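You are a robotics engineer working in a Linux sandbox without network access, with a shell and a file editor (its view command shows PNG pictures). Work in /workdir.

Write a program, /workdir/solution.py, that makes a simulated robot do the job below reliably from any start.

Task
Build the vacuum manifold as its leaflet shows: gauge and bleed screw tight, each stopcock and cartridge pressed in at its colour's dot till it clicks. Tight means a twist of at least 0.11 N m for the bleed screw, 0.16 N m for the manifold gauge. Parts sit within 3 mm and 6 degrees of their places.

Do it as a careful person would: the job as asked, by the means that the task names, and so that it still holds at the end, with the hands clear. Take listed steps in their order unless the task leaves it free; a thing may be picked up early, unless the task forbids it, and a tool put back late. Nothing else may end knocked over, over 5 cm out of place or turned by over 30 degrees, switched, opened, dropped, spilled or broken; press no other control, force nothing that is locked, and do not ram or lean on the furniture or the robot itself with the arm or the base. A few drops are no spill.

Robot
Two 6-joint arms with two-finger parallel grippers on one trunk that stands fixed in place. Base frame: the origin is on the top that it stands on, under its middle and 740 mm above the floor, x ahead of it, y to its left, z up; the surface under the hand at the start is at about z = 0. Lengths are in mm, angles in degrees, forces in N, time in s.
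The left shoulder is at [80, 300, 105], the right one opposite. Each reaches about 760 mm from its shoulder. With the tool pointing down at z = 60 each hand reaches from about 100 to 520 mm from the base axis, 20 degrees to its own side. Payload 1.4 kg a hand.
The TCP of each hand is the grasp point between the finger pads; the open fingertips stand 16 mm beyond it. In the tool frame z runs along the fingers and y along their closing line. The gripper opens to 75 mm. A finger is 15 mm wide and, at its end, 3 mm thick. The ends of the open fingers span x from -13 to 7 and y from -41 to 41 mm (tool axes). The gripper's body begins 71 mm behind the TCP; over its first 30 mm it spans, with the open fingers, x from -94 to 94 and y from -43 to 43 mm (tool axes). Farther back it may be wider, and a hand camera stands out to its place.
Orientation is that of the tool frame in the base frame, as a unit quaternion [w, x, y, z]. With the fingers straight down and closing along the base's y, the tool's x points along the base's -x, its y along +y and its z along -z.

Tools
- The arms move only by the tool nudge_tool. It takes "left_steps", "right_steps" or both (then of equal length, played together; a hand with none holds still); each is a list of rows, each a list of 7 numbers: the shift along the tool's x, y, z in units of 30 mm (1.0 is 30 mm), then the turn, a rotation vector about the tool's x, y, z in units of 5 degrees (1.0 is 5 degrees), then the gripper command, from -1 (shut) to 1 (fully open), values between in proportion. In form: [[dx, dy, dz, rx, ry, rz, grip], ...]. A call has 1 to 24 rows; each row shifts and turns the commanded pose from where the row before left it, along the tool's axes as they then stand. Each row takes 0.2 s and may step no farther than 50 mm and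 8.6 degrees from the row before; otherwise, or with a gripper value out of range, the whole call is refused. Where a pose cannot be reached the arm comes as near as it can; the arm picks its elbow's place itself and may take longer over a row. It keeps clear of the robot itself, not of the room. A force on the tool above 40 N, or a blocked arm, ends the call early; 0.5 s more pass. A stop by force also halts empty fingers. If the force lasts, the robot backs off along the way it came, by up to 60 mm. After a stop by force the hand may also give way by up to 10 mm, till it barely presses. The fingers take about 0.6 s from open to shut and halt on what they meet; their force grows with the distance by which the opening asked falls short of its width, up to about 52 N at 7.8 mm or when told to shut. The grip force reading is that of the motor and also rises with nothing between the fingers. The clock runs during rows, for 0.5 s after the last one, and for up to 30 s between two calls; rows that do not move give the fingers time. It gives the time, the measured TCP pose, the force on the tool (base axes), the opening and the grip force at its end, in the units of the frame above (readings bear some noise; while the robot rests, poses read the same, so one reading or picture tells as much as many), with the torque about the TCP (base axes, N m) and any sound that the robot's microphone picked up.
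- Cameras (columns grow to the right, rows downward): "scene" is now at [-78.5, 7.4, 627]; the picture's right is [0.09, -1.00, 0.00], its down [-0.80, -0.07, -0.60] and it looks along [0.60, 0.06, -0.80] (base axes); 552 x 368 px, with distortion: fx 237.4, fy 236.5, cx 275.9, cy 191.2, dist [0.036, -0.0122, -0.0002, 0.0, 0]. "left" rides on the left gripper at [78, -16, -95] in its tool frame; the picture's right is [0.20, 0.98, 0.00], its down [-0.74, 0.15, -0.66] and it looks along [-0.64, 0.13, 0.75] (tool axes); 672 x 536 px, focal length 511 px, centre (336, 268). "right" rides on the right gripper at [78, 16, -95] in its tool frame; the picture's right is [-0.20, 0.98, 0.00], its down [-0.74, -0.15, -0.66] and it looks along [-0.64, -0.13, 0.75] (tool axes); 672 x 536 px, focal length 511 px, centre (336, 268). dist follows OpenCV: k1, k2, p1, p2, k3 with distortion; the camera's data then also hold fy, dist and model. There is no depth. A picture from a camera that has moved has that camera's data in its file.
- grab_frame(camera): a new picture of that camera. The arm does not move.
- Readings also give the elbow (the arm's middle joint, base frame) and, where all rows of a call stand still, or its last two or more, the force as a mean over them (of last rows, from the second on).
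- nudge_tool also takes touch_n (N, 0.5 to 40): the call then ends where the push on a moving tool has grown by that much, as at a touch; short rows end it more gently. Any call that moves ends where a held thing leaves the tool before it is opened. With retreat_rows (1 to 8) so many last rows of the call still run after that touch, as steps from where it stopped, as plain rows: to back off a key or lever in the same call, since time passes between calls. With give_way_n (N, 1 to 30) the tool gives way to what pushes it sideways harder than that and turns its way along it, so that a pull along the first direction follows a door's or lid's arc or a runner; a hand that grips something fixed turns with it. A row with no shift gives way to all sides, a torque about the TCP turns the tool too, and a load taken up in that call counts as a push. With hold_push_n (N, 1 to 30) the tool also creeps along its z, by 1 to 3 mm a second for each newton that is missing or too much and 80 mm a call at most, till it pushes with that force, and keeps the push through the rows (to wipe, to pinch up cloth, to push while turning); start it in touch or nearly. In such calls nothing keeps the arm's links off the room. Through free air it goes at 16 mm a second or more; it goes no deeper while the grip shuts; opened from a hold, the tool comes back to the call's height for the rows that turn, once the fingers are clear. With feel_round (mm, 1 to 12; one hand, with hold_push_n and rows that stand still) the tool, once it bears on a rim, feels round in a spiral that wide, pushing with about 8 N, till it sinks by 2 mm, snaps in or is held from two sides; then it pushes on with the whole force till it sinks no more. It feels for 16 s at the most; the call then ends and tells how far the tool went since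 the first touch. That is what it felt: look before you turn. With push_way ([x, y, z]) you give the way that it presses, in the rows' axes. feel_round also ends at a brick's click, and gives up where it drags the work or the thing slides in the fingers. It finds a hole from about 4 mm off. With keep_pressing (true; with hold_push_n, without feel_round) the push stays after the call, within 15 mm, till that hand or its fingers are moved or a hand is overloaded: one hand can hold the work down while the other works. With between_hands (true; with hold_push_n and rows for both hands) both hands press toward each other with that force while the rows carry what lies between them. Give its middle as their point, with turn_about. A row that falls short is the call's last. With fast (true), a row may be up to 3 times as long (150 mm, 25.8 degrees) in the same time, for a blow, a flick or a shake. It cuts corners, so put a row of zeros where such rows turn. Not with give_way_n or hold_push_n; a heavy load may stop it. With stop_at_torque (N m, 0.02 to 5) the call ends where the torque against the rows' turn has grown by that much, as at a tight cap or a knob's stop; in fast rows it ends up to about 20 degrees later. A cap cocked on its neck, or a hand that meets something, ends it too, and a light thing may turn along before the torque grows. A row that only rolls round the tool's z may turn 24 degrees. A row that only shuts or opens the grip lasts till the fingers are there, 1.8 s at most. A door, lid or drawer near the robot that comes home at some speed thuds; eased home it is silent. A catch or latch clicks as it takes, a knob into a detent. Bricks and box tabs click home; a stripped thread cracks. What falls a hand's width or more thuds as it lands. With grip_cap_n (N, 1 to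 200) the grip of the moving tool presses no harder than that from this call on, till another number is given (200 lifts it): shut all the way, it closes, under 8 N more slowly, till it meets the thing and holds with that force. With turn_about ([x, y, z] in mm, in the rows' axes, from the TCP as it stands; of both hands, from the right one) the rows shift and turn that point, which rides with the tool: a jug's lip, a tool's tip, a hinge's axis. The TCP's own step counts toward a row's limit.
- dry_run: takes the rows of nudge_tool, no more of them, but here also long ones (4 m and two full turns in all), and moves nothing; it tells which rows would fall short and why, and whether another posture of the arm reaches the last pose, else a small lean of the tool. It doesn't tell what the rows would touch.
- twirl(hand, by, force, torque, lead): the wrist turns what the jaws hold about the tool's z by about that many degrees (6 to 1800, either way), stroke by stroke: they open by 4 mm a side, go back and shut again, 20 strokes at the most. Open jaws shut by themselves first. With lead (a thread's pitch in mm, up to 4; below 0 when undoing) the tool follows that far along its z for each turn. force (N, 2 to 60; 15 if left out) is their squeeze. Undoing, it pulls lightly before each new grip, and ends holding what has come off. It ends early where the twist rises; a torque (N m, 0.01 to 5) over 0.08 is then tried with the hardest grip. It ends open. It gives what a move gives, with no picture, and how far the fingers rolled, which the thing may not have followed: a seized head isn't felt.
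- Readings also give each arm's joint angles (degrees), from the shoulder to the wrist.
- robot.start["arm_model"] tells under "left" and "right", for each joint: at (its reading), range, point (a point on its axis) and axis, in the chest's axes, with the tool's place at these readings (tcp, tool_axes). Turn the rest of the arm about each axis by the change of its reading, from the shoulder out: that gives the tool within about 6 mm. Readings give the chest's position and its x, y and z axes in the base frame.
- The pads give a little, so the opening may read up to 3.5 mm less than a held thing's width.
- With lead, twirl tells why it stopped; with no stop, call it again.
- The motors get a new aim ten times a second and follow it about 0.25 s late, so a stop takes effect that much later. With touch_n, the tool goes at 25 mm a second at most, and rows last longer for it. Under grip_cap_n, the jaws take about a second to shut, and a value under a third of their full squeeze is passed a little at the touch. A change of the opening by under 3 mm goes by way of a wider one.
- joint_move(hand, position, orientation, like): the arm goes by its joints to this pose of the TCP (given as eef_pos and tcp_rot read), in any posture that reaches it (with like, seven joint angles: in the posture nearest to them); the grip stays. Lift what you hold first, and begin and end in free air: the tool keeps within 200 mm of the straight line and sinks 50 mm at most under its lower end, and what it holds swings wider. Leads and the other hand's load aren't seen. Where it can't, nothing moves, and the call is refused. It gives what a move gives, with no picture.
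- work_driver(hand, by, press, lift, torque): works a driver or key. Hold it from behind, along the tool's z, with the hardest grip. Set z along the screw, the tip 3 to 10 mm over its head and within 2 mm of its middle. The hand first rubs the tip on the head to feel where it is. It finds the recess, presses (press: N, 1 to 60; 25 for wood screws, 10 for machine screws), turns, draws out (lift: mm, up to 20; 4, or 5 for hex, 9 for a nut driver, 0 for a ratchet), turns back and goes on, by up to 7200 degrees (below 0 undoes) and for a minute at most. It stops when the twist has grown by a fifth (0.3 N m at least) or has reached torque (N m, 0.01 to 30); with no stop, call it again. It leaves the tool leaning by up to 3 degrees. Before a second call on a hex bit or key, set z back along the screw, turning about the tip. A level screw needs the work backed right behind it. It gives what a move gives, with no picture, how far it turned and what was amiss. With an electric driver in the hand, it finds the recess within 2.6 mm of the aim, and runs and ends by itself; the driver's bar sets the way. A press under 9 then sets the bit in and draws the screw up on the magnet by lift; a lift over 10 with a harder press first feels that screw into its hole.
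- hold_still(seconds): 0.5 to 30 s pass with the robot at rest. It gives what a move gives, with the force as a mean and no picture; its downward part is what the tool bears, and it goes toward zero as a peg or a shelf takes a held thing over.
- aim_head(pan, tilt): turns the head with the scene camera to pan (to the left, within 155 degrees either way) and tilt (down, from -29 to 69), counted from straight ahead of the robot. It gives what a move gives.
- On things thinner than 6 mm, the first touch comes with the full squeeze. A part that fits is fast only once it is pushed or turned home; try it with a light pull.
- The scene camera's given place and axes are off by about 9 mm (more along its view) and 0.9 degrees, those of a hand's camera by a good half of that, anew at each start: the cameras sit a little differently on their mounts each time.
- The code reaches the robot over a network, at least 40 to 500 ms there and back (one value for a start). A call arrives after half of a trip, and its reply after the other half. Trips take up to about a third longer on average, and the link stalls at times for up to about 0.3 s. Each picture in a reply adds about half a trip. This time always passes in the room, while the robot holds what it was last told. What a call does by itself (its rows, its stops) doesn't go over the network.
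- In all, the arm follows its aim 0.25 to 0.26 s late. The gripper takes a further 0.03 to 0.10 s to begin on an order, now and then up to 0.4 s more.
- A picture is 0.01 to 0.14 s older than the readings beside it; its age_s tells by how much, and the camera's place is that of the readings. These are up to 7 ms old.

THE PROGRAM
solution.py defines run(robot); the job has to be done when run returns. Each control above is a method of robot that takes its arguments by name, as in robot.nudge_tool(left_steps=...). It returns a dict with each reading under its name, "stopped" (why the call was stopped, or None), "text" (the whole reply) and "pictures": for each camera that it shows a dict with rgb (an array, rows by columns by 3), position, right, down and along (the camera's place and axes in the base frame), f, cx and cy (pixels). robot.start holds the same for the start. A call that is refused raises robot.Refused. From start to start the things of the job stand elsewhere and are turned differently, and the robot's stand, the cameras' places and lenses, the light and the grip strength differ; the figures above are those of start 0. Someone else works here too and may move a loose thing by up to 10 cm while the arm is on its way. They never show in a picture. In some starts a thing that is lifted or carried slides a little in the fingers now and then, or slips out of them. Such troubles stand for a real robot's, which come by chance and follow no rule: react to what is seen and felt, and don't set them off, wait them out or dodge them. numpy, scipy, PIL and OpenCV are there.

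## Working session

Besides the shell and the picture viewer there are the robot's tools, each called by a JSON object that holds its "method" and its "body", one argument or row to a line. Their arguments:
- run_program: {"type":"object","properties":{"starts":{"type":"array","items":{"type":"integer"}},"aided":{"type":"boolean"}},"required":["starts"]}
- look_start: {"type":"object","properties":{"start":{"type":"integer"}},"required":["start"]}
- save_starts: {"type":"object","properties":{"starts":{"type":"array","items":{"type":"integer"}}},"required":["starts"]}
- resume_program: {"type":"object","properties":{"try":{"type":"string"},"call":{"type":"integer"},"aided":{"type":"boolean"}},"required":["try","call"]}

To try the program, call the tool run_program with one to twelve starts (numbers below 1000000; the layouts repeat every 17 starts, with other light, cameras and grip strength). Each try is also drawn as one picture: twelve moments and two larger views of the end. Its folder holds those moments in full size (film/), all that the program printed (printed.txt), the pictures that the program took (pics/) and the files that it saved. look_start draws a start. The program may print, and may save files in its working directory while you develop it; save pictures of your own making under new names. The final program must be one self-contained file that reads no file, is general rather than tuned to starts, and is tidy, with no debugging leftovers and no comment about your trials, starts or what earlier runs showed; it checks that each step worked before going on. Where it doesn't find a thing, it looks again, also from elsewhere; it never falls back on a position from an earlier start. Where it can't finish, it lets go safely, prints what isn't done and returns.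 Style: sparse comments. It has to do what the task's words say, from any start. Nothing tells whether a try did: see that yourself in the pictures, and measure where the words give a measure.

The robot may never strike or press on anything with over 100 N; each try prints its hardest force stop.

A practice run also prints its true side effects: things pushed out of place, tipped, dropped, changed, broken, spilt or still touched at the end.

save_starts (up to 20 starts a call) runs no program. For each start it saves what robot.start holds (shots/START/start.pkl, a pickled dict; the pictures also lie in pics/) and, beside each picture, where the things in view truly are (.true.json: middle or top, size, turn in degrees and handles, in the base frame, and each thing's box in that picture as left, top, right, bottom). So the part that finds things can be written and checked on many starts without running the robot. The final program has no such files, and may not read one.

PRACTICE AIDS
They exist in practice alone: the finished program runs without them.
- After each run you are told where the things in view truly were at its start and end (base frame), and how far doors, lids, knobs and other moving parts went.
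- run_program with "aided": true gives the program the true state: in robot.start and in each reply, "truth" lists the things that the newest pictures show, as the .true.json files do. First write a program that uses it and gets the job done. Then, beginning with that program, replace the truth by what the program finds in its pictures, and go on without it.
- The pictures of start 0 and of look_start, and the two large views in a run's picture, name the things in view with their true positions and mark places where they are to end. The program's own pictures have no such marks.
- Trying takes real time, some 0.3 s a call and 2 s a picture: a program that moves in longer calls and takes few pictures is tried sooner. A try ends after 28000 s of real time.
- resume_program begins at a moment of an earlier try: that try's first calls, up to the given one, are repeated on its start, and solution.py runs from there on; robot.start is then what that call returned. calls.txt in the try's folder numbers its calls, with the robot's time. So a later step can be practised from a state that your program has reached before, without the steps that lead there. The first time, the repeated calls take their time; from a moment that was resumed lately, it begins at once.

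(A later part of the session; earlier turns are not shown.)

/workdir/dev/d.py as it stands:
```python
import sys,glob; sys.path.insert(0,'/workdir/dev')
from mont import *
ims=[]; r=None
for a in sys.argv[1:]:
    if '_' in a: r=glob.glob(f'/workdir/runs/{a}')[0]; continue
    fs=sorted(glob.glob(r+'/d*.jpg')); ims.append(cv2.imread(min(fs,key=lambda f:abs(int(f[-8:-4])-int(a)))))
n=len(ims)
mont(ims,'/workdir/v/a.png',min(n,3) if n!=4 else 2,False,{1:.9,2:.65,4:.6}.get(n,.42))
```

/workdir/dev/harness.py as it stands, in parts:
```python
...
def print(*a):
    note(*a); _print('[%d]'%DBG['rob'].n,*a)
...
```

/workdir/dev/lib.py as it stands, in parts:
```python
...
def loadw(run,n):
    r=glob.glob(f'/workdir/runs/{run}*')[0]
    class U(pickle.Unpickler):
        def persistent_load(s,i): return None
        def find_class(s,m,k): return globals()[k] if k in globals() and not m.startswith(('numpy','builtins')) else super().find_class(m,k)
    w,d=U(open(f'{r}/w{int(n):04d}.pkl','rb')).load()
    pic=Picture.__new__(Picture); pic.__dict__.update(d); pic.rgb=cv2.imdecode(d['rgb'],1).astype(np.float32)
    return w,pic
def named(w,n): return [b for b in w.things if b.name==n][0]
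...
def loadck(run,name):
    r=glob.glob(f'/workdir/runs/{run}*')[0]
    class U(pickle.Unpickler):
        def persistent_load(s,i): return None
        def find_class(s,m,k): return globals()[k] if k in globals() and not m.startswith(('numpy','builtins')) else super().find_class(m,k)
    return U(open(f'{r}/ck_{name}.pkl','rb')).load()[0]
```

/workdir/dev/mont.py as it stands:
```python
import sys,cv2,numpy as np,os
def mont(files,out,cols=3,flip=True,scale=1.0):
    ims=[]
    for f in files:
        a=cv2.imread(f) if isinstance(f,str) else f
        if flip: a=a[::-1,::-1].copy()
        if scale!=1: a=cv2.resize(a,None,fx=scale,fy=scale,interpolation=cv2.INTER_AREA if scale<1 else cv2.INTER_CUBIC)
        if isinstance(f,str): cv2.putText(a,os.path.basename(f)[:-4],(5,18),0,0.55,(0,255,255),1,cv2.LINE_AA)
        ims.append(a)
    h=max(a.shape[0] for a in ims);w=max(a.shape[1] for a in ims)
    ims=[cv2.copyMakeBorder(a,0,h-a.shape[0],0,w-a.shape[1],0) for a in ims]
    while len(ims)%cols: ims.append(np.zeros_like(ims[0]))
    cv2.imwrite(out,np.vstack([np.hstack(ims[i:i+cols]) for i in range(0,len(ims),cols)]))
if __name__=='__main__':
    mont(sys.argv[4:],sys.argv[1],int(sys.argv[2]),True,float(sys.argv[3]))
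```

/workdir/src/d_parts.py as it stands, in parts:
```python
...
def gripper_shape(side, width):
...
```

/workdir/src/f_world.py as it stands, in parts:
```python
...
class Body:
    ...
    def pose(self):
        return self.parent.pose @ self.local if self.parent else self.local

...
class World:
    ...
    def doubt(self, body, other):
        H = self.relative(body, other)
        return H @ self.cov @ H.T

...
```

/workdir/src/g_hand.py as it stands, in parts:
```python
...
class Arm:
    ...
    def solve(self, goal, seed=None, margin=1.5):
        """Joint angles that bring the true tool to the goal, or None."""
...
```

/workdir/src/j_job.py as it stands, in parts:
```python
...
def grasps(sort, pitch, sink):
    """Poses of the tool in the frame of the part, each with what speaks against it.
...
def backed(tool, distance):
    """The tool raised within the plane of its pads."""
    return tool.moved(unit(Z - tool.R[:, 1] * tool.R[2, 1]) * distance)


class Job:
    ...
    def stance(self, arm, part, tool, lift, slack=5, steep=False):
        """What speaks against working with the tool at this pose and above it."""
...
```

{"method": "run_program", "body": {
  "starts": [34,36,39,42],
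  "aided": true
}}

```text
start 34: the program ran to its end; ended at 557 s after 211 calls; force stops 0; side effects: none; picture: runs/020_start34/film.png
truly, at the start (base frame, mm): manifold base middle [305.0, -50.0, 9.0], turned -85.0 degrees; vial insert middle [210.0, -82.0, 9.0], turned -96.0 degrees; amber vial middle [286.0, 241.0, 32.0], turned -87.0 degrees; amber vial middle [289.0, 189.0, 32.0], turned -87.0 degrees; amber vial middle [334.0, 244.0, 32.0], turned -87.0 degrees; amber vial middle [336.0, 192.0, 32.0], turned -87.0 degrees; manifold chamber middle [515.0, 83.0, 37.0], turned -86.0 degrees; manifold lid middle [428.0, 7.0, 9.0], turned -89.0 degrees; bleed screw middle [222.0, 238.0, 26.0], turned -87.0 degrees; manifold gauge middle [225.0, 186.0, 33.0], turned -87.0 degrees; red stopcock middle [375.0, -288.0, 31.0], turned -114.0 degrees; yellow stopcock middle [295.0, -251.0, 31.0], turned -114.0 degrees; green stopcock middle [415.0, -306.0, 31.0], turned -114.0 degrees; blue stopcock middle [335.0, -270.0, 31.0], turned -114.0 degrees; red cartridge middle [319.0, -315.0, 40.0], turned -114.0 degrees; yellow cartridge middle [399.0, -351.0, 40.0], turned -114.0 degrees
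truly, at the end (base frame, mm): manifold base middle [305.0, -50.0, 9.0], turned -85.0 degrees; vial insert middle [301.0, -5.0, 20.0], turned -85.0 degrees; amber vial middle [286.0, 241.0, 32.0], turned -87.0 degrees; amber vial middle [305.0, -58.0, 39.0], turned 175.0 degrees; amber vial middle [334.0, 244.0, 32.0], turned -87.0 degrees; amber vial middle [336.0, 192.0, 32.0], turned -87.0 degrees; manifold chamber middle [469.0, 18.0, 45.0], turned -80.0 degrees; manifold lid middle [427.0, 4.0, 9.0], turned -89.0 degrees; bleed screw middle [222.0, 238.0, 26.0], turned -87.0 degrees; manifold gauge middle [225.0, 186.0, 33.0], turned -87.0 degrees; red stopcock middle [375.0, -288.0, 31.0], turned -114.0 degrees; yellow stopcock middle [295.0, -251.0, 31.0], turned -114.0 degrees; green stopcock middle [415.0, -306.0, 31.0], turned -114.0 degrees; blue stopcock middle [335.0, -270.0, 31.0], turned -114.0 degrees; red cartridge middle [319.0, -315.0, 40.0], turned -114.0 degrees; yellow cartridge middle [399.0, -351.0, 40.0], turned -114.0 degrees
[49] INDUCED insert [209. -78.  31.] 1/8
[50] the insert slipped out of the left hand; trying again
[67] FOUND [204. -80.   9.] 0 true ([204.0, -80.0, 9.0], 0)
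[108] INDUCED vial 1 [327.  71.  57.] 6/12
[109] the vial 1 slipped out of the left hand; trying again
[135] FOUND [366.  78.   8.] 90 true ([367.0, 78.0, 9.0], 90)
[189] INDUCED chamber [449.  18.  59.] 5/15
[190] the chamber slipped out of the left hand; trying again
[203] FOUND [469.  20.  45.] 20 true ([469.0, 18.0, 45.0], 20)
[203] no grasp for the chamber; trying again
[206] no grasp for the chamber; trying again
[207] no grasp for the chamber; trying again
[208] no grasp for the chamber; trying again
[209] no grasp for the chamber; trying again
[210] no grasp for the chamber; trying again
[211] no grasp for the chamber; trying again
[211] FAILED Trouble('the chamber could not be fitted')

start 36: the program ran to its end; ended at 3022 s after 916 calls; force stops 0; side effects: none; picture: runs/020_start36/film.png
truly, at the start (base frame, mm): manifold base middle [260.0, 24.0, 9.0], turned -91.0 degrees; vial insert middle [159.0, -46.0, 9.0], turned -71.0 degrees; amber vial middle [302.0, 333.0, 32.0], turned -88.0 degrees; amber vial middle [304.0, 281.0, 32.0], turned -88.0 degrees; amber vial middle [350.0, 335.0, 32.0], turned -88.0 degrees; amber vial middle [352.0, 283.0, 32.0], turned -88.0 degrees; manifold chamber middle [460.0, 10.0, 37.0], turned -87.0 degrees; manifold lid middle [367.0, 80.0, 9.0], turned -85.0 degrees; bleed screw middle [238.0, 331.0, 26.0], turned -88.0 degrees; manifold gauge middle [240.0, 279.0, 33.0], turned -88.0 degrees; red stopcock middle [270.0, -219.0, 31.0], turned -110.0 degrees; yellow stopcock middle [187.0, -189.0, 31.0], turned -110.0 degrees; green stopcock middle [311.0, -234.0, 31.0], turned -110.0 degrees; blue stopcock middle [228.0, -204.0, 31.0], turned -110.0 degrees; red cartridge middle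 [216.0, -251.0, 40.0], turned -110.0 degrees; yellow cartridge middle [299.0, -281.0, 40.0], turned -110.0 degrees
truly, at the end (base frame, mm): manifold base middle [260.0, 24.0, 9.0], turned -91.0 degrees; vial insert middle [261.0, 68.0, 20.0], turned -91.0 degrees; amber vial middle [302.0, 333.0, 32.0], turned -88.0 degrees; amber vial middle [350.0, 335.0, 32.0], turned -88.0 degrees; amber vial middle [352.0, 283.0, 32.0], turned -88.0 degrees; manifold chamber middle [260.0, 24.0, 48.0], turned -91.0 degrees; manifold lid middle [260.0, 24.0, 87.0], turned -91.0 degrees; manifold gauge middle [258.0, -74.0, 111.0], turned 71.0 degrees; red stopcock middle [265.0, 123.0, 98.0], turned 83.0 degrees; yellow stopcock middle [187.0, -189.0, 31.0], turned -110.0 degrees; green stopcock middle [311.0, -234.0, 31.0], turned -110.0 degrees; blue stopcock middle [228.0, -204.0, 31.0], turned -110.0 degrees; red cartridge middle [261.0, 123.0, 148.0], turned -23.0 degrees; yellow cartridge middle [299.0, -281.0, 40.0], turned -110.0 degrees; green cartridge middle [175.0, -236.0, 40.0], turned -110.0 degrees; blue cartridge middle [258.0, -266.0, 40.0], turned -110.0 degrees
[44] INDUCED insert [130. -28.  55.] 3/16
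[45] the insert slipped out of the left hand; trying again
[61] FOUND [131. -33.   8.] 1 true ([132.0, -30.0, 9.0], 0)
[67] the insert has been moved by 59 mm
[67] the way to the insert has changed; trying again
[108] INDUCED vial 1 [317. 152.  45.] 8/16
[109] the vial 1 slipped out of the left hand; trying again
[128] FOUND [316. 152.  28.] 1 true ([319.0, 155.0, 28.0], 0)
[167] the chamber is not where it was; trying again
[190] FOUND [459.   7.  37.] 2 true ([460.0, 10.0, 37.0], 0)
[205] INDUCED chamber [255.  23.  37.] 15/15
[206] the chamber slipped out of the left hand; trying again
[274] the left arm fell short; trying again
[289] FOUND [249.  21.  51.] 8 true ([251.0, 24.0, 52.0], 8)
[363] INDUCED screw [314. 118. 117.] 14/22
[364] the screw slipped out of the left hand; trying again
[412] the left arm fell short; trying again
[477] FOUND [313. 119.  12.] 4 true ([314.0, 120.0, 13.0], 0)
[485] the screw is not where it was; trying again
[518] FOUND [313. 116.  11.] 3 true ([314.0, 120.0, 13.0], 0)
[532] the screw cannot be made out; trying again
[549] the screw cannot be made out; trying again
[566] the screw cannot be made out; trying again
[583] the screw cannot be made out; trying again
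[600] the screw cannot be made out; trying again
[603] FAILED Trouble('the screw could not be fitted')
[618] INDUCED gauge [240. 269.  53.] 2/23
[619] the gauge slipped out of the left hand; trying again
[642] FOUND [225. 294.  42.] 90 true ([226.0, 298.0, 43.0], 90)
[642] no clear way for the left arm; trying again
[695] INDUCED red stopcock [289.  73. 121.] 14/17
[696] the red stopcock slipped out of the right hand; trying again
[725] FOUND [322.  78.  12.] 102 true ([324.0, 81.0, 15.0], 101)
[744] the red stopcock had to be laid down another way; trying again
[762] FOUND [348. 192.   6.] 91 true ([348.0, 199.0, 8.0], 90)
[805] the red stopcock is not where it was; trying again
[827] FOUND [260. 121.  98.] 0 true ([265.0, 126.0, 99.0], 0)
[867] INDUCED red cartridge [ 218. -251.   42.] 1/17
[868] the red cartridge slipped out of the right hand; trying again
[887] FOUND [ 216. -256.   40.] 9 true ([218.0, -253.0, 39.0], 9)

start 39: the program ran to its end; ended at 2874 s after 968 calls; force stops 0; side effects: none; picture: runs/020_start39/film.png
truly, at the start (base frame, mm): manifold base middle [314.0, 25.0, 9.0], turned -91.0 degrees; vial insert middle [197.0, -3.0, 9.0], turned -81.0 degrees; amber vial middle [315.0, 282.0, 32.0], turned -121.0 degrees; amber vial middle [288.0, 237.0, 32.0], turned -121.0 degrees; amber vial middle [356.0, 257.0, 32.0], turned -121.0 degrees; amber vial middle [329.0, 212.0, 32.0], turned -121.0 degrees; manifold chamber middle [498.0, -30.0, 37.0], turned -84.0 degrees; manifold lid middle [412.0, 20.0, 9.0], turned -90.0 degrees; bleed screw middle [260.0, 314.0, 26.0], turned -121.0 degrees; manifold gauge middle [233.0, 270.0, 33.0], turned -121.0 degrees; red stopcock middle [329.0, -241.0, 31.0], turned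 -104.0 degrees; yellow stopcock middle [243.0, -219.0, 31.0], turned -104.0 degrees; green stopcock middle [371.0, -252.0, 31.0], turned -104.0 degrees; blue stopcock middle [286.0, -230.0, 31.0], turned -104.0 degrees; red cartridge middle [278.0, -278.0, 40.0], turned -104.0 degrees; yellow cartridge middle [364.0, -299.0, 40.0], turned -104.0 degrees
truly, at the end (base frame, mm): manifold base middle [314.0, 25.0, 9.0], turned -91.0 degrees; vial insert middle [315.0, 71.0, 20.0], turned -91.0 degrees; amber vial middle [315.0, 282.0, 32.0], turned -121.0 degrees; amber vial middle [313.0, 18.0, 39.0], turned 165.0 degrees; amber vial middle [356.0, 257.0, 32.0], turned -121.0 degrees; amber vial middle [329.0, 212.0, 32.0], turned -121.0 degrees; manifold chamber middle [313.0, 26.0, 48.0], turned -91.0 degrees; manifold lid middle [313.0, 25.0, 87.0], turned -91.0 degrees; bleed screw middle [312.0, -24.0, 105.0], turned -45.0 degrees; manifold gauge middle [311.0, -73.0, 111.0], turned 10.0 degrees; red stopcock middle [310.0, 124.0, 98.0], turned -91.0 degrees; yellow stopcock middle [243.0, -219.0, 31.0], turned -104.0 degrees; green stopcock middle [371.0, -252.0, 31.0], turned -104.0 degrees; blue stopcock middle [286.0, -230.0, 31.0], turned -104.0 degrees; red cartridge middle [315.0, 124.0, 148.0], turned 1.0 degrees; yellow cartridge middle [364.0, -300.0, 40.0], turned -104.0 degrees
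[49] INDUCED insert [243.  32.  33.] 3/8
[50] the insert slipped out of the left hand; trying again
[64] FOUND [242.  32.   9.] 0 true ([239.0, 31.0, 9.0], 0)
[106] INDUCED vial 1 [306. 193.  45.] 4/12
[107] the vial 1 slipped out of the left hand; trying again
[138] FOUND [305. 192.  28.] 0 true ([303.0, 191.0, 28.0], 0)
[182] the chamber slipped out of the left hand; trying again
[195] FOUND [499. -27.  37.] 0 true ([498.0, -29.0, 37.0], 0)
[272] INDUCED screw [357. 146. 130.] 10/17
[273] the screw slipped out of the left hand; trying again
[289] FOUND [488. 103.  11.] 91 true ([487.0, 102.0, 11.0], 90)
[309] the screw had to be laid down another way; trying again
[325] FOUND [184.  52.   8.] 55 true ([182.0, 50.0, 9.0], 56)
[416] the screw does not go in; trying again
[477] INDUCED gauge [340.  16. 159.] 14/19
[478] the gauge slipped out of the left hand; trying again
[620] FOUND [ 409. -222.   21.] 89 true ([408.0, -224.0, 21.0], 90)
[666] INDUCED red stopcock [385. -65. 112.] 9/18
[667] the red stopcock slipped out of the right hand; trying again
[684] FOUND [456. -34.   7.] 90 true ([457.0, -38.0, 6.0], 90)
[697] the right arm cannot reach [304. 128. 169.]; trying again
[699] the right arm cannot reach [304. 128. 169.]; trying again
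[700] the right arm cannot reach [304. 128. 169.]; trying again
[723] FOUND [193.  41.   7.] 91 true ([195.0, 40.0, 6.0], 90)
[743] the red stopcock has to be taken another way; trying again
[759] FOUND [189.  42.   7.] 90 true ([191.0, 42.0, 6.0], 90)
[776] the right arm cannot reach [310. 128. 173.]; trying again
[800] FOUND [196.  39.   8.] 90 true ([197.0, 38.0, 6.0], 90)
[820] the red stopcock had to be laid down another way; trying again
[836] FOUND [189.  41.   7.] 90 true ([190.0, 40.0, 6.0], 90)
[910] INDUCED red cartridge [ 282. -273.   40.] 2/18
[911] the red cartridge slipped out of the right hand; trying again
[928] FOUND [ 278. -279.   40.] 10 true ([277.0, -281.0, 39.0], 10)

start 42: the program ran to its end; ended at 1825 s after 554 calls; force stops 0; side effects: none; picture: runs/020_start42/film.png
truly, at the start (base frame, mm): manifold base middle [300.0, -24.0, 9.0], turned -91.0 degrees; vial insert middle [182.0, -5.0, 9.0], turned -62.0 degrees; amber vial middle [258.0, 247.0, 32.0], turned -79.0 degrees; amber vial middle [268.0, 196.0, 32.0], turned -79.0 degrees; amber vial middle [305.0, 256.0, 32.0], turned -79.0 degrees; amber vial middle [315.0, 205.0, 32.0], turned -79.0 degrees; manifold chamber middle [517.0, -30.0, 37.0], turned -92.0 degrees; manifold lid middle [411.0, -3.0, 9.0], turned -87.0 degrees; bleed screw middle [195.0, 234.0, 26.0], turned -79.0 degrees; manifold gauge middle [205.0, 183.0, 33.0], turned -79.0 degrees; red stopcock middle [339.0, -227.0, 31.0], turned -107.0 degrees; yellow stopcock middle [255.0, -200.0, 31.0], turned -107.0 degrees; green stopcock middle [381.0, -240.0, 31.0], turned -107.0 degrees; blue stopcock middle [297.0, -213.0, 31.0], turned -107.0 degrees; red cartridge middle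 [287.0, -261.0, 40.0], turned -107.0 degrees; yellow cartridge middle [371.0, -287.0, 40.0], turned -107.0 degrees
truly, at the end (base frame, mm): manifold base middle [300.0, -24.0, 9.0], turned -91.0 degrees; vial insert middle [301.0, 20.0, 20.0], turned -91.0 degrees; amber vial middle [258.0, 247.0, 32.0], turned -79.0 degrees; amber vial middle [305.0, 256.0, 32.0], turned -79.0 degrees; amber vial middle [315.0, 205.0, 32.0], turned -79.0 degrees; manifold chamber middle [301.0, -25.0, 48.0], turned -91.0 degrees; manifold lid middle [301.0, -24.0, 87.0], turned -91.0 degrees; bleed screw middle [300.0, -73.0, 105.0], turned -39.0 degrees; manifold gauge middle [299.0, -122.0, 111.0], turned 131.0 degrees; yellow stopcock middle [255.0, -200.0, 31.0], turned -107.0 degrees; green stopcock middle [381.0, -240.0, 31.0], turned -107.0 degrees; blue stopcock middle [297.0, -213.0, 31.0], turned -107.0 degrees; red cartridge middle [287.0, -261.0, 40.0], turned -107.0 degrees; yellow cartridge middle [371.0, -287.0, 40.0], turned -107.0 degrees; green cartridge middle [245.0, -247.0, 40.0], turned -107.0 degrees; blue cartridge middle [329.0, -274.0, 40.0], turned -107.0 degrees
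[49] INDUCED insert [228.  10.  37.] 5/11
[50] the insert slipped out of the left hand; trying again
[64] FOUND [225.  10.   9.] 0 true ([226.0, 13.0, 9.0], 0)
[103] INDUCED vial 1 [300. -37.  50.] 12/12
[104] the vial 1 slipped out of the left hand; trying again
[122] FOUND [299. -37.  39.] 1 true ([301.0, -32.0, 39.0], 0)
[229] INDUCED screw [205. 224.  45.] 2/20
[230] the screw slipped out of the left hand; trying again
[249] FOUND [206. 223.  33.] 3 true ([205.0, 227.0, 35.0], 0)
[292] INDUCED gauge [236.  74.  97.] 6/16
[293] the gauge slipped out of the left hand; trying again
[311] FOUND [235.  74.  20.] 0 true ([235.0, 78.0, 21.0], 0)
[355] INDUCED red stopcock [361. -80.  99.] 7/14
[356] the red stopcock slipped out of the right hand; trying again
[378] FOUND [366. -83.  22.] 94 true ([364.0, -75.0, 13.0], 88)
[386] the red stopcock is not where it was; trying again
[406] FOUND [364. -81.  19.] 90 true ([364.0, -75.0, 13.0], 88)
[414] the red stopcock is not where it was; trying again
[434] FOUND [363. -79.  16.] 83 true ([364.0, -75.0, 13.0], 88)
[442] the red stopcock is not where it was; trying again
[462] FOUND [363. -79.  16.] 84 true ([364.0, -75.0, 13.0], 88)
[470] the red stopcock is not where it was; trying again
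[490] FOUND [365. -81.  19.] 90 true ([364.0, -75.0, 13.0], 88)
[498] the red stopcock is not where it was; trying again
[518] FOUND [365. -82.  20.] 92 true ([364.0, -75.0, 13.0], 88)
[526] the red stopcock is not where it was; trying again
[546] FOUND [365. -81.  20.] 91 true ([364.0, -75.0, 13.0], 88)
[554] the red stopcock is not where it was; trying again
[554] FAILED Trouble('the red stopcock could not be fitted')
```

```bash
cd /workdir; sed -n '/== red stopcock/,$p' runs/020_start42/notes.txt | grep -v "^  .... <" | head -16 | cut -c1-170; echo; sed -n '/== red stopcock/,/== red cart/p' runs/020_start36/notes.txt | grep -v "^  ..... <" | cut -c1-170; python dev/d.py 020_start42 371 378 382 386
```

```text
== red stopcock call 341 1340s cpu 346
  [342] plan right cost 25 [ 0.8 -5.5 45.5] [-0.   0.3 -0.9] False
  [344] route 33 -1.0
  [350] before grip [-0.1  0.7  0.9  0.   0.  -0.1]
  [353] in hand [-0.1  1.1  0.2  0.3 -0.2  0.3] 12.5
  [355] <nudge_tool> heard: thud
  [355] INDUCED red stopcock [361. -80.  99.] 7/14
  [356] the red stopcock slipped out of the right hand; trying again
  [377] examined 1.00 0.90 [360.3 -82.6  21.8] 93.7 True
  [378] FOUND [366. -83.  22.] 94 true ([364.0, -75.0, 13.0], 88)
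  [378] plan left cost 79 [-3.7 13.9 48.4] [ 0.3 -1.   0.1] True
  [383] pic 383 red stopcock 0.00 n0 s0 BAD; red stopcock 0.00 n0 s0 BAD; red stopcock 0.00 n0 s0 BAD
  [386] the red stopcock is not where it was; trying again
  [405] examined 1.00 0.90 [358.7 -80.2  18.5] 89.8 True
  [406] FOUND [364. -81.  19.] 90 true ([364.0, -75.0, 13.0], 88)
  [406] plan left cost 81 [-3.7 13.9 48.4] [ 0.3 -1.   0.1] True

== red stopcock call 681 3311s cpu 1171
  [682] plan right cost 34 [ 4.3 -3.6 54.7] [-0.3  0.2 -0.9] False
  [690] before grip [ 0.3  0.4  0.5 -0.2  0.1  0.2]
  [693] pic 693 base 0.56 n39 s6 BAD
  [693] in hand [ 0.2  0.  -0.1  0.1  0.6  1. ] 12.4
  [695] INDUCED red stopcock [289.  73. 121.] 14/17
  [696] the red stopcock slipped out of the right hand; trying again
  [721] pic 721 chamber 0.41 n70 s1 BAD
  [724] pic 724 chamber 0.47 n70 s2 BAD
  [724] examined 0.92 0.91 [327.7  77.5  10.5] 102.4 True
  [725] FOUND [322.  78.  12.] 102 true ([324.0, 81.0, 15.0], 101)
  [725] plan left cost 59 [  3.5 -13.   42.4] [-0.3  1.   0.1] True
  [725] route 36 -1.0
  [733] before grip [ 0.3  0.8  0.1 -0.1  0.  -0.1]
  [737] in hand [-0.4  2.6  1.3  0.1  0.   2.6] 11.9
  [744] the red stopcock had to be laid down another way; trying again
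  [753] pic 753 chamber 0.28 n20 s59 BAD
  [753] route 35 3.6
  [757] route 58 -0.6
  [761] examined 0.94 0.87 [353.9 193.    5.8] 90.8 True
  [762] FOUND [348. 192.   6.] 91 true ([348.0, 199.0, 8.0], 90)
  [762] plan left cost 66 [14.  -3.7 45.4] [-0.9  0.3 -0.2] True
  [769] before grip [-0.9  0.7 -0.7 -0.4 -0.4  0. ]
  [773] in hand [-1.5  6.1  0.1  1.6  6.2 29.8] 11.6
  [773] route 41 2.5
  [776] pic 776 lid 0.00 n0 s0 BAD; lid 0.00 n0 s0 BAD; lid 0.00 n0 s0 BAD
  [779] pic 779 red stopcock 0.82 n55 s46 BAD
  [782] pic 782 lid 0.00 n0 s0 BAD; lid 0.00 n0 s0 BAD; lid 0.00 n0 s0 BAD
  [783] hover [ -1.6   0.2  10.7   0.2   0.5 -12.9] [-1.3, -0.9, 0.1] False
  [786] hover [ 0.3  0.4 10.9  0.7  0.  -0.2] [-0.1, 0.0, 0.6] False
  [787] down [ 0.1 -0.3 -0.6 -0.9 -0.5 -0. ] [-0.8, -0.5, 0.6] False
  [788] pressed 4 [-2.  -1.4 -8.7 -1.2  1.2 -0.4] [2.5, -2.4, 0.6] False
  [792] pic 792 red stopcock 0.29 n22 s3 BAD; red stopcock 0.28 n21 s1 BAD
  [792] left at [-0.  -0.  -0.2  0.3  0.1 -5.4] True
  [792] plan left cost 27 [-0. -3. 47.] [ 0.  0. -1.] False
  [794] route 34 4.4
  [798] pic 798 red stopcock 0.47 n43 s14 BAD
  [805] pic 805 red stopcock 0.34 n35 s17 BAD
  [805] the red stopcock is not where it was; trying again
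  [816] pic 816 lid 0.58 n56 s3 BAD
  [816] route 138 -2.2
  [820] examined 0.99 0.19 [213.9 130.9  14.1] 116.8 False
  [826] examined 0.89 0.79 [259.7 120.7 104. ] 0.3 True
  [827] FOUND [260. 121.  98.] 0 true ([265.0, 126.0, 99.0], 0)
  [827] plan left cost 34 [-3.3 -2.8 55.5] [ 0.1  0.1 -1. ] False
  [833] before grip [-0.1 -0.4  1.1 -0.1  0.3 -0. ]
  [836] in hand [-0.1 -0.7  0.8 -0.2 -0.4  8. ] 12.3
  [846] hover [-0.4  0.4 22.6  0.1  0.6  3.6] [-1.3, 1.4, -1.4] False
  [847] down [-1.1  0.2 16.6 -0.3 -0.4  0.2] [1.3, -1.6, 1.0] False
  [849] pressed 13 [-0.7  0.4 -0.5 -0.1  0.1 -0.1] [-1.2, -0.5, 12.0] True
  [853] left at [-0.2 -0.2  0.1 -0.1 -0.1 -1.6] True
== red cartridge call 853 3914s cpu 1344
```

View /workdir/v/a.png

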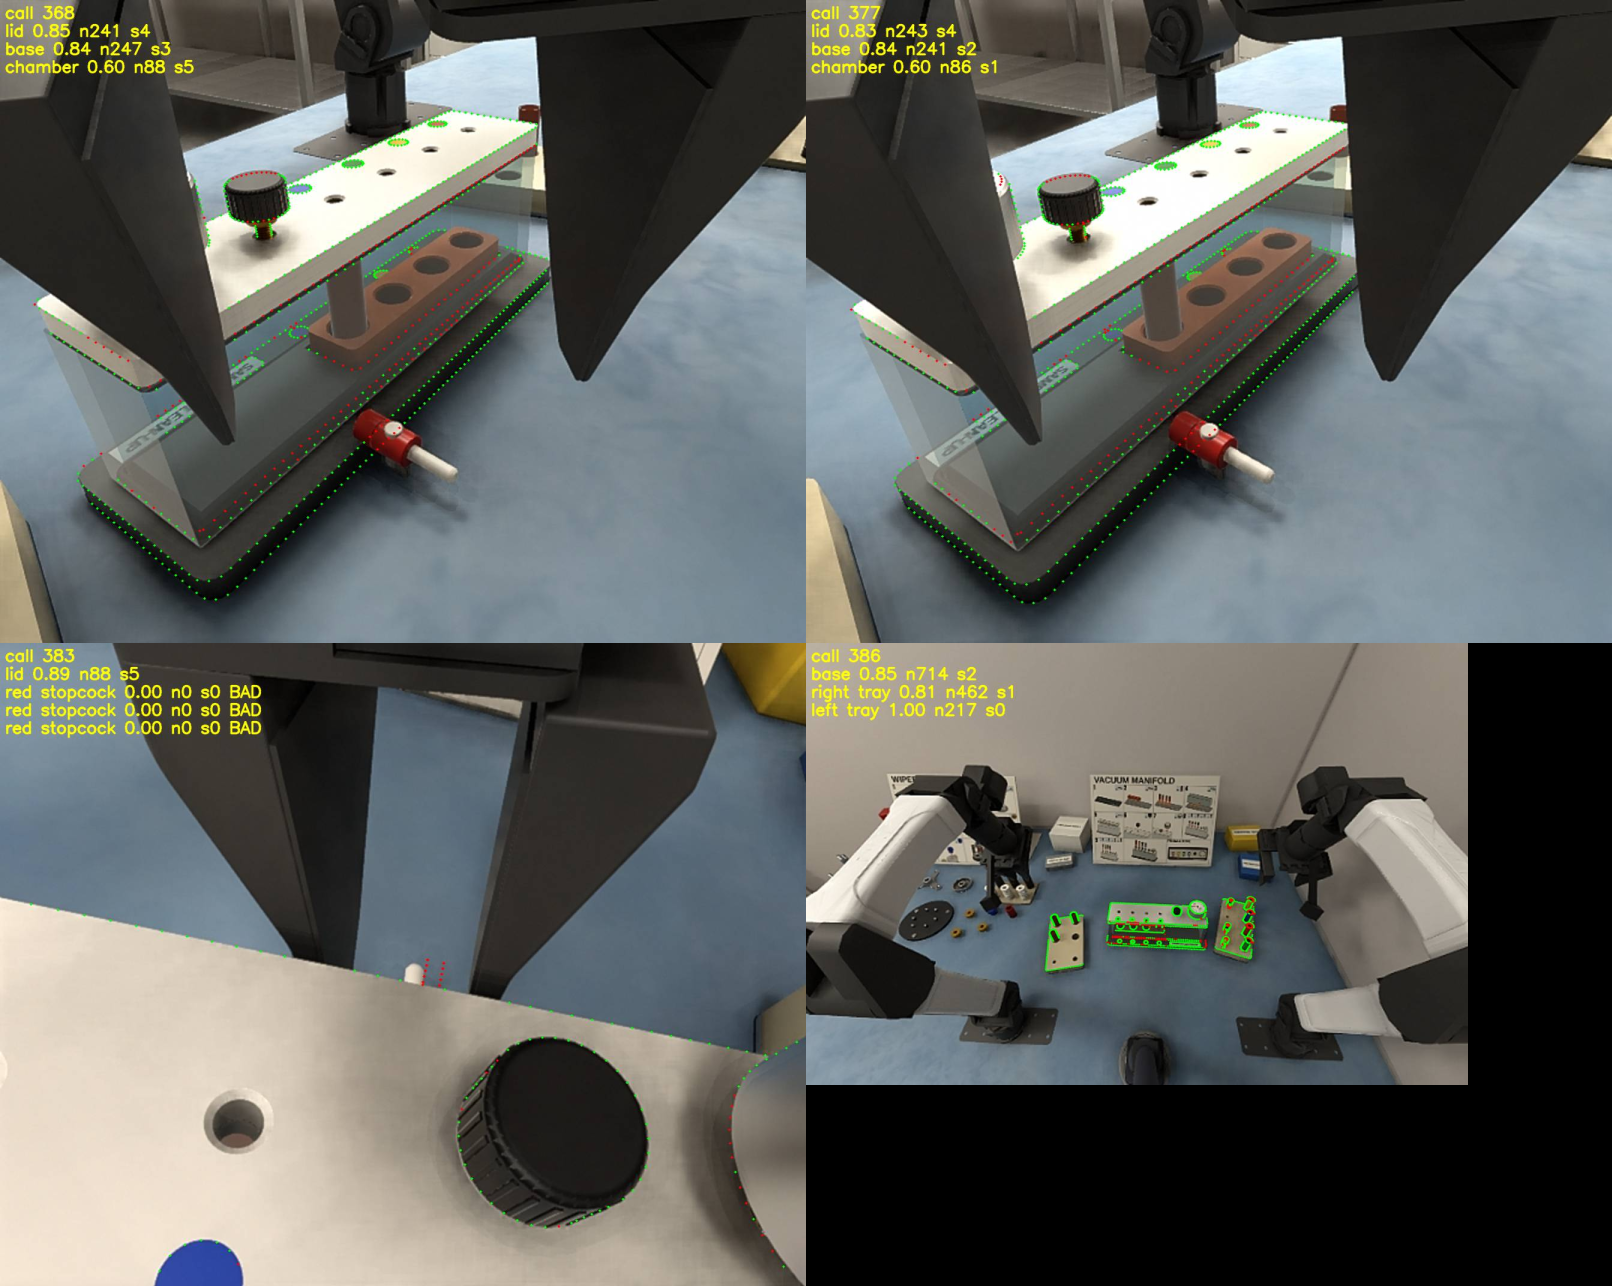

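```bash
cd /workdir; sed -n '/== chamber/,/== lid/p;/== screw/,/== gauge/p' runs/020_start36/notes.txt | grep -v "route" | cut -c1-150 | awk 'NR<=16 || /examined|fell|screw 0\.|<nudge/' | head -48; python dev/z.py screw 020_start36 483 526 531
```

```text
== chamber call 155 729s cpu 209
  [156] plan left cost 24 [-5.6  0.  71.5] [ 0.3  0.  -0.9] False
  [161] pic 161 chamber 0.07 n11 s11 BAD; chamber 0.16 n23 s15 BAD; chamber 0.08 n15 s27 BAD
  [167] pic 167 chamber 0.04 n7 s1 BAD; chamber 0.05 n8 s3 BAD; chamber 0.20 n34 s11 BAD
  [167] the chamber is not where it was; trying again
  [189] examined 0.91 0.83 [458.6   7.1  45.8] 1.6 True
  [190] FOUND [459.   7.  37.] 2 true ([460.0, 10.0, 37.0], 0)
  [190] plan left cost 25 [-6.1  0.  71. ] [ 0.4  0.  -0.9] False
  [200] before grip [-0.6 -0.3  1.4 -0.   0.2  0.2]
  [203] in hand [-0.4  0.1  1.4 -0.1  0.   0.1] 57.6
  [205] INDUCED chamber [255.  23.  37.] 15/15
  [206] the chamber slipped out of the left hand; trying again
  [219] examined 0.53 0.38 [254.9  21.6  58.1] 3.1 True
  [225] pic 225 base 0.38 n59 s7 BAD
  [228] pic 228 base 0.58 n233 s3 BAD
  [232] pic 232 base 0.30 n72 s35 BAD
  [273] <nudge_tool> right hand out of reach, approached as far as the arm can: row 21 (row 21: the arm would meet the other arm; short by 15.0 mm and
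  [274] <nudge_tool> left hand out of reach, approached as far as the arm can: row 4 (row 4: the arm would meet the other arm; short by 23.0 mm and 5.
  [274] the left arm fell short; trying again
  [288] examined 0.53 0.73 [248.3  21.5  60. ] 7.6 True
  [363] <nudge_tool> heard: thud
  [411] <nudge_tool> right hand out of reach, approached as far as the arm can: row 21 (row 21: the arm would meet the other arm; short by 8.0 mm and 
  [412] <nudge_tool> left hand out of reach, approached as far as the arm can: row 3 (row 3: the arm would meet the other arm; short by 18.0 mm and 4.
  [412] the left arm fell short; trying again
  [452] examined 0.62 0.19 [ 602.5 -115.8    2.9] 110.6 False
  [476] examined 0.64 0.91 [312.8 118.3  15.1] 4.5 True
  [482] pic 482 screw 0.00 n0 s0 BAD; screw 0.00 n0 s0 BAD; screw 0.00 n0 s0 BAD
  [517] examined 0.87 0.96 [312.7 116.2  13.7] 2.9 True
  [522] pic 522 screw 0.00 n0 s0 BAD; screw 0.00 n0 s0 BAD; screw 0.00 n0 s0 BAD
  [532] pic 532 screw 0.00 n0 s0 BAD; screw 0.00 n0 s0 BAD; screw 0.00 n0 s0 BAD
  [539] pic 539 screw 0.00 n0 s0 BAD; screw 0.00 n0 s0 BAD; screw 0.00 n0 s0 BAD
  [549] pic 549 screw 0.00 n0 s0 BAD; screw 0.00 n0 s0 BAD; screw 0.00 n0 s0 BAD
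  [556] pic 556 screw 0.00 n0 s0 BAD; screw 0.00 n0 s0 BAD; screw 0.00 n0 s0 BAD
  [566] pic 566 screw 0.00 n0 s0 BAD; screw 0.00 n0 s0 BAD; screw 0.00 n0 s0 BAD
  [573] pic 573 screw 0.00 n0 s0 BAD; screw 0.00 n0 s0 BAD; screw 0.00 n0 s0 BAD
  [583] pic 583 screw 0.00 n0 s0 BAD; screw 0.00 n0 s0 BAD; screw 0.00 n0 s0 BAD
  [590] pic 590 screw 0.00 n0 s0 BAD; screw 0.00 n0 s0 BAD; screw 0.00 n0 s0 BAD
  [600] pic 600 screw 0.00 n0 s0 BAD; screw 0.00 n0 s0 BAD; screw 0.00 n0 s0 BADTraceback (most recent call last):
  File "/workdir/dev/z.py", line 18, in <module>
    w,pic=loadw(run,a); b=named(w,name); f=w.fit(pic,[b])
          ~~~~~^^^^^^^
  File "/workdir/dev/lib.py", line 11, in loadw
    w,d=U(open(f'{r}/w{int(n):04d}.pkl','rb')).load()
          ~~~~^^^^^^^^^^^^^^^^^^^^^^^^^^^^^^^
FileNotFoundError: [Errno 2] No such file or directory: '/workdir/runs/020_start36/w0483.pkl'
```

View /workdir/v/a.png

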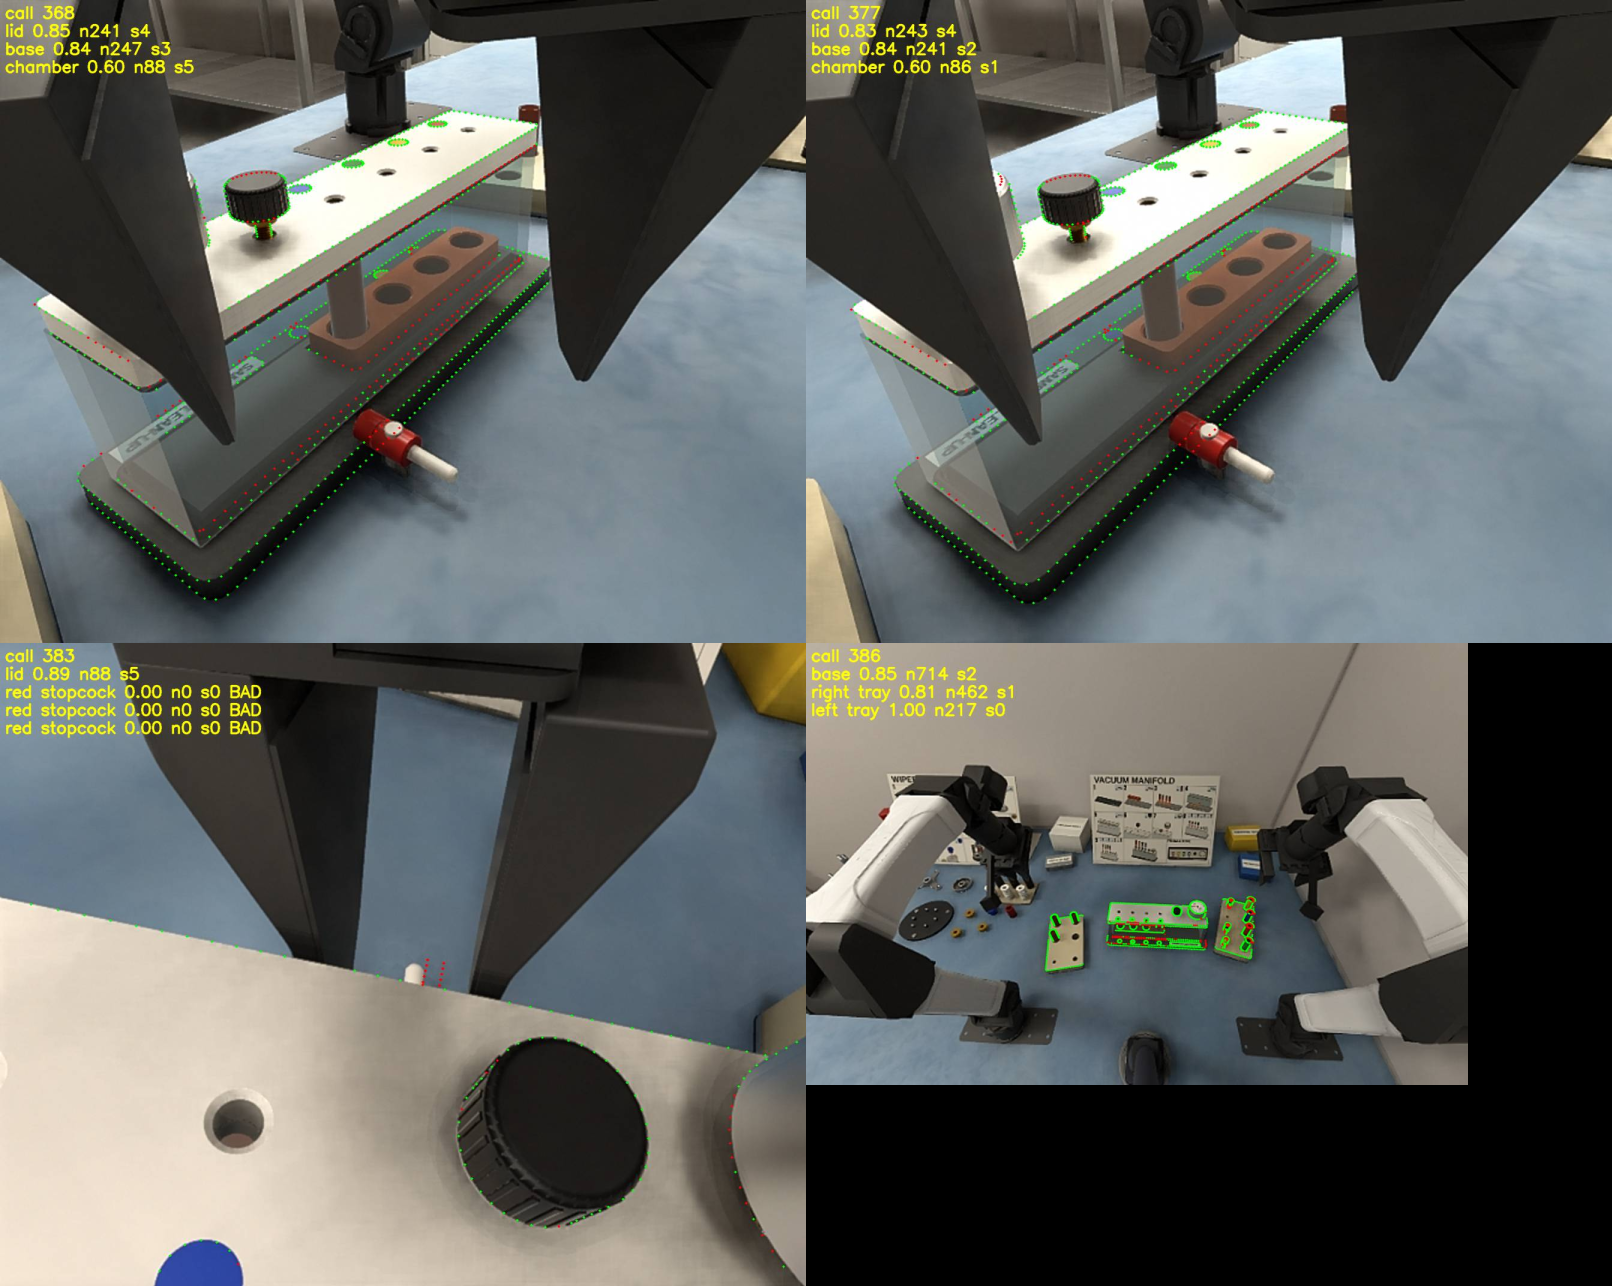

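```bash
cd /workdir; cat > dev/n8.py <<'EOF'
import sys; sys.path.insert(0,'/workdir/dev')
from lib import *
for n in sorted(int(f[-8:-4]) for f in glob.glob('runs/020_start36/w0[01]*.pkl')):
    if n>165: break
    try: w,pic=loadw('020_start36',n); b=named(w,'chamber')
    except Exception: continue
    s='%s %.0f'%(b.pose.p.round(),b.pose.yaw)
    if s!=globals().get('last'): print(n,s,np.sqrt(np.diag(w.doubt(b,None))).round(1))
    last=s
job=loadck('020_start34','vial_1'); w,pic=loadw('020_start34',211); b=named(w,'chamber'); job.world=w; job.left,job.right=w.arms
print(b.pose.p,b.pose.R)
for arm in w.arms:
  for pitch in (0,10,20,30,40,50):
    o=[]
    for t,c in grasps('chamber',pitch,None):
        T=b.pose@t; q=arm.solve(T,margin=1.7); sk=gripper_shape(arm.side,75).skin
        o.append('-' if q is None else '%s/%.0f'%('ok' if arm.solve(backed(T,30),q,1.7) is not None else 'hi',job.stance(arm,b,T,30)))
    print(arm.side,pitch,o)
EOF
python dev/n8.py; python dev/d.py 020_start36 161 167 213 219
```

```text
2 [223.  38.  -0.] -91 [6.5 6.5 0.  0.  0.  0.8]
9 [227.  31.  -0.] -91 [3.9 3.5 0.  0.  0.  0.8]
12 [228.  32.  -0.] -91 [3.6 3.2 0.  0.  0.  0.7]
15 [229.  31.  -0.] -91 [3.5 3.1 0.  0.  0.  0.7]
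23 [230.  32.  -0.] -91 [2.6 2.5 0.  0.  0.  0.6]
29 [230.  31.  -0.] -91 [2.5 2.4 0.  0.  0.  0.6]
42 [229.  31.  -0.] -91 [2.4 2.3 0.  0.  0.  0.6]
49 [229.  32.  -0.] -91 [2.4 2.3 0.  0.  0.  0.6]
60 [229.  31.  -0.] -91 [2.4 2.3 0.  0.  0.  0.6]
64 [230.  31.  -0.] -91 [2.4 2.3 0.  0.  0.  0.6]
86 [229.  31.  -0.] -91 [2.3 2.3 0.  0.  0.  0.6]
94 [230.  31.  -0.] -91 [2.3 2.3 0.  0.  0.  0.6]
106 [229.  31.  -0.] -91 [2.3 2.3 0.  0.  0.  0.6]
112 [230.  31.  -0.] -91 [2.3 2.3 0.  0.  0.  0.6]
124 [229.  31.  -0.] -91 [2.3 2.3 0.  0.  0.  0.6]
[456.45  17.73  10.04] [[ 0.18  0.93  0.33]
 [-0.98  0.17  0.06]
 [ 0.   -0.34  0.94]]
left 0 ['-', '-', '-', '-', '-', '-']
left 10 ['-', '-', '-', '-', '-', '-']
left 20 ['-', '-', '-', '-', '-', '-']
left 30 ['-', 'hi/inf', 'hi/inf', '-', '-', '-']
left 40 ['ok/inf', 'ok/inf', 'ok/inf', '-', '-', '-']
left 50 ['ok/inf', 'ok/inf', 'ok/22', '-', '-', '-']
right 0 ['-', '-', '-', '-', '-', '-']
right 10 ['-', '-', '-', '-', '-', '-']
right 20 ['-', '-', '-', '-', '-', '-']
right 30 ['-', '-', '-', '-', '-', '-']
right 40 ['-', '-', '-', '-', '-', '-']
right 50 ['-', '-', '-', '-', '-', '-']
```

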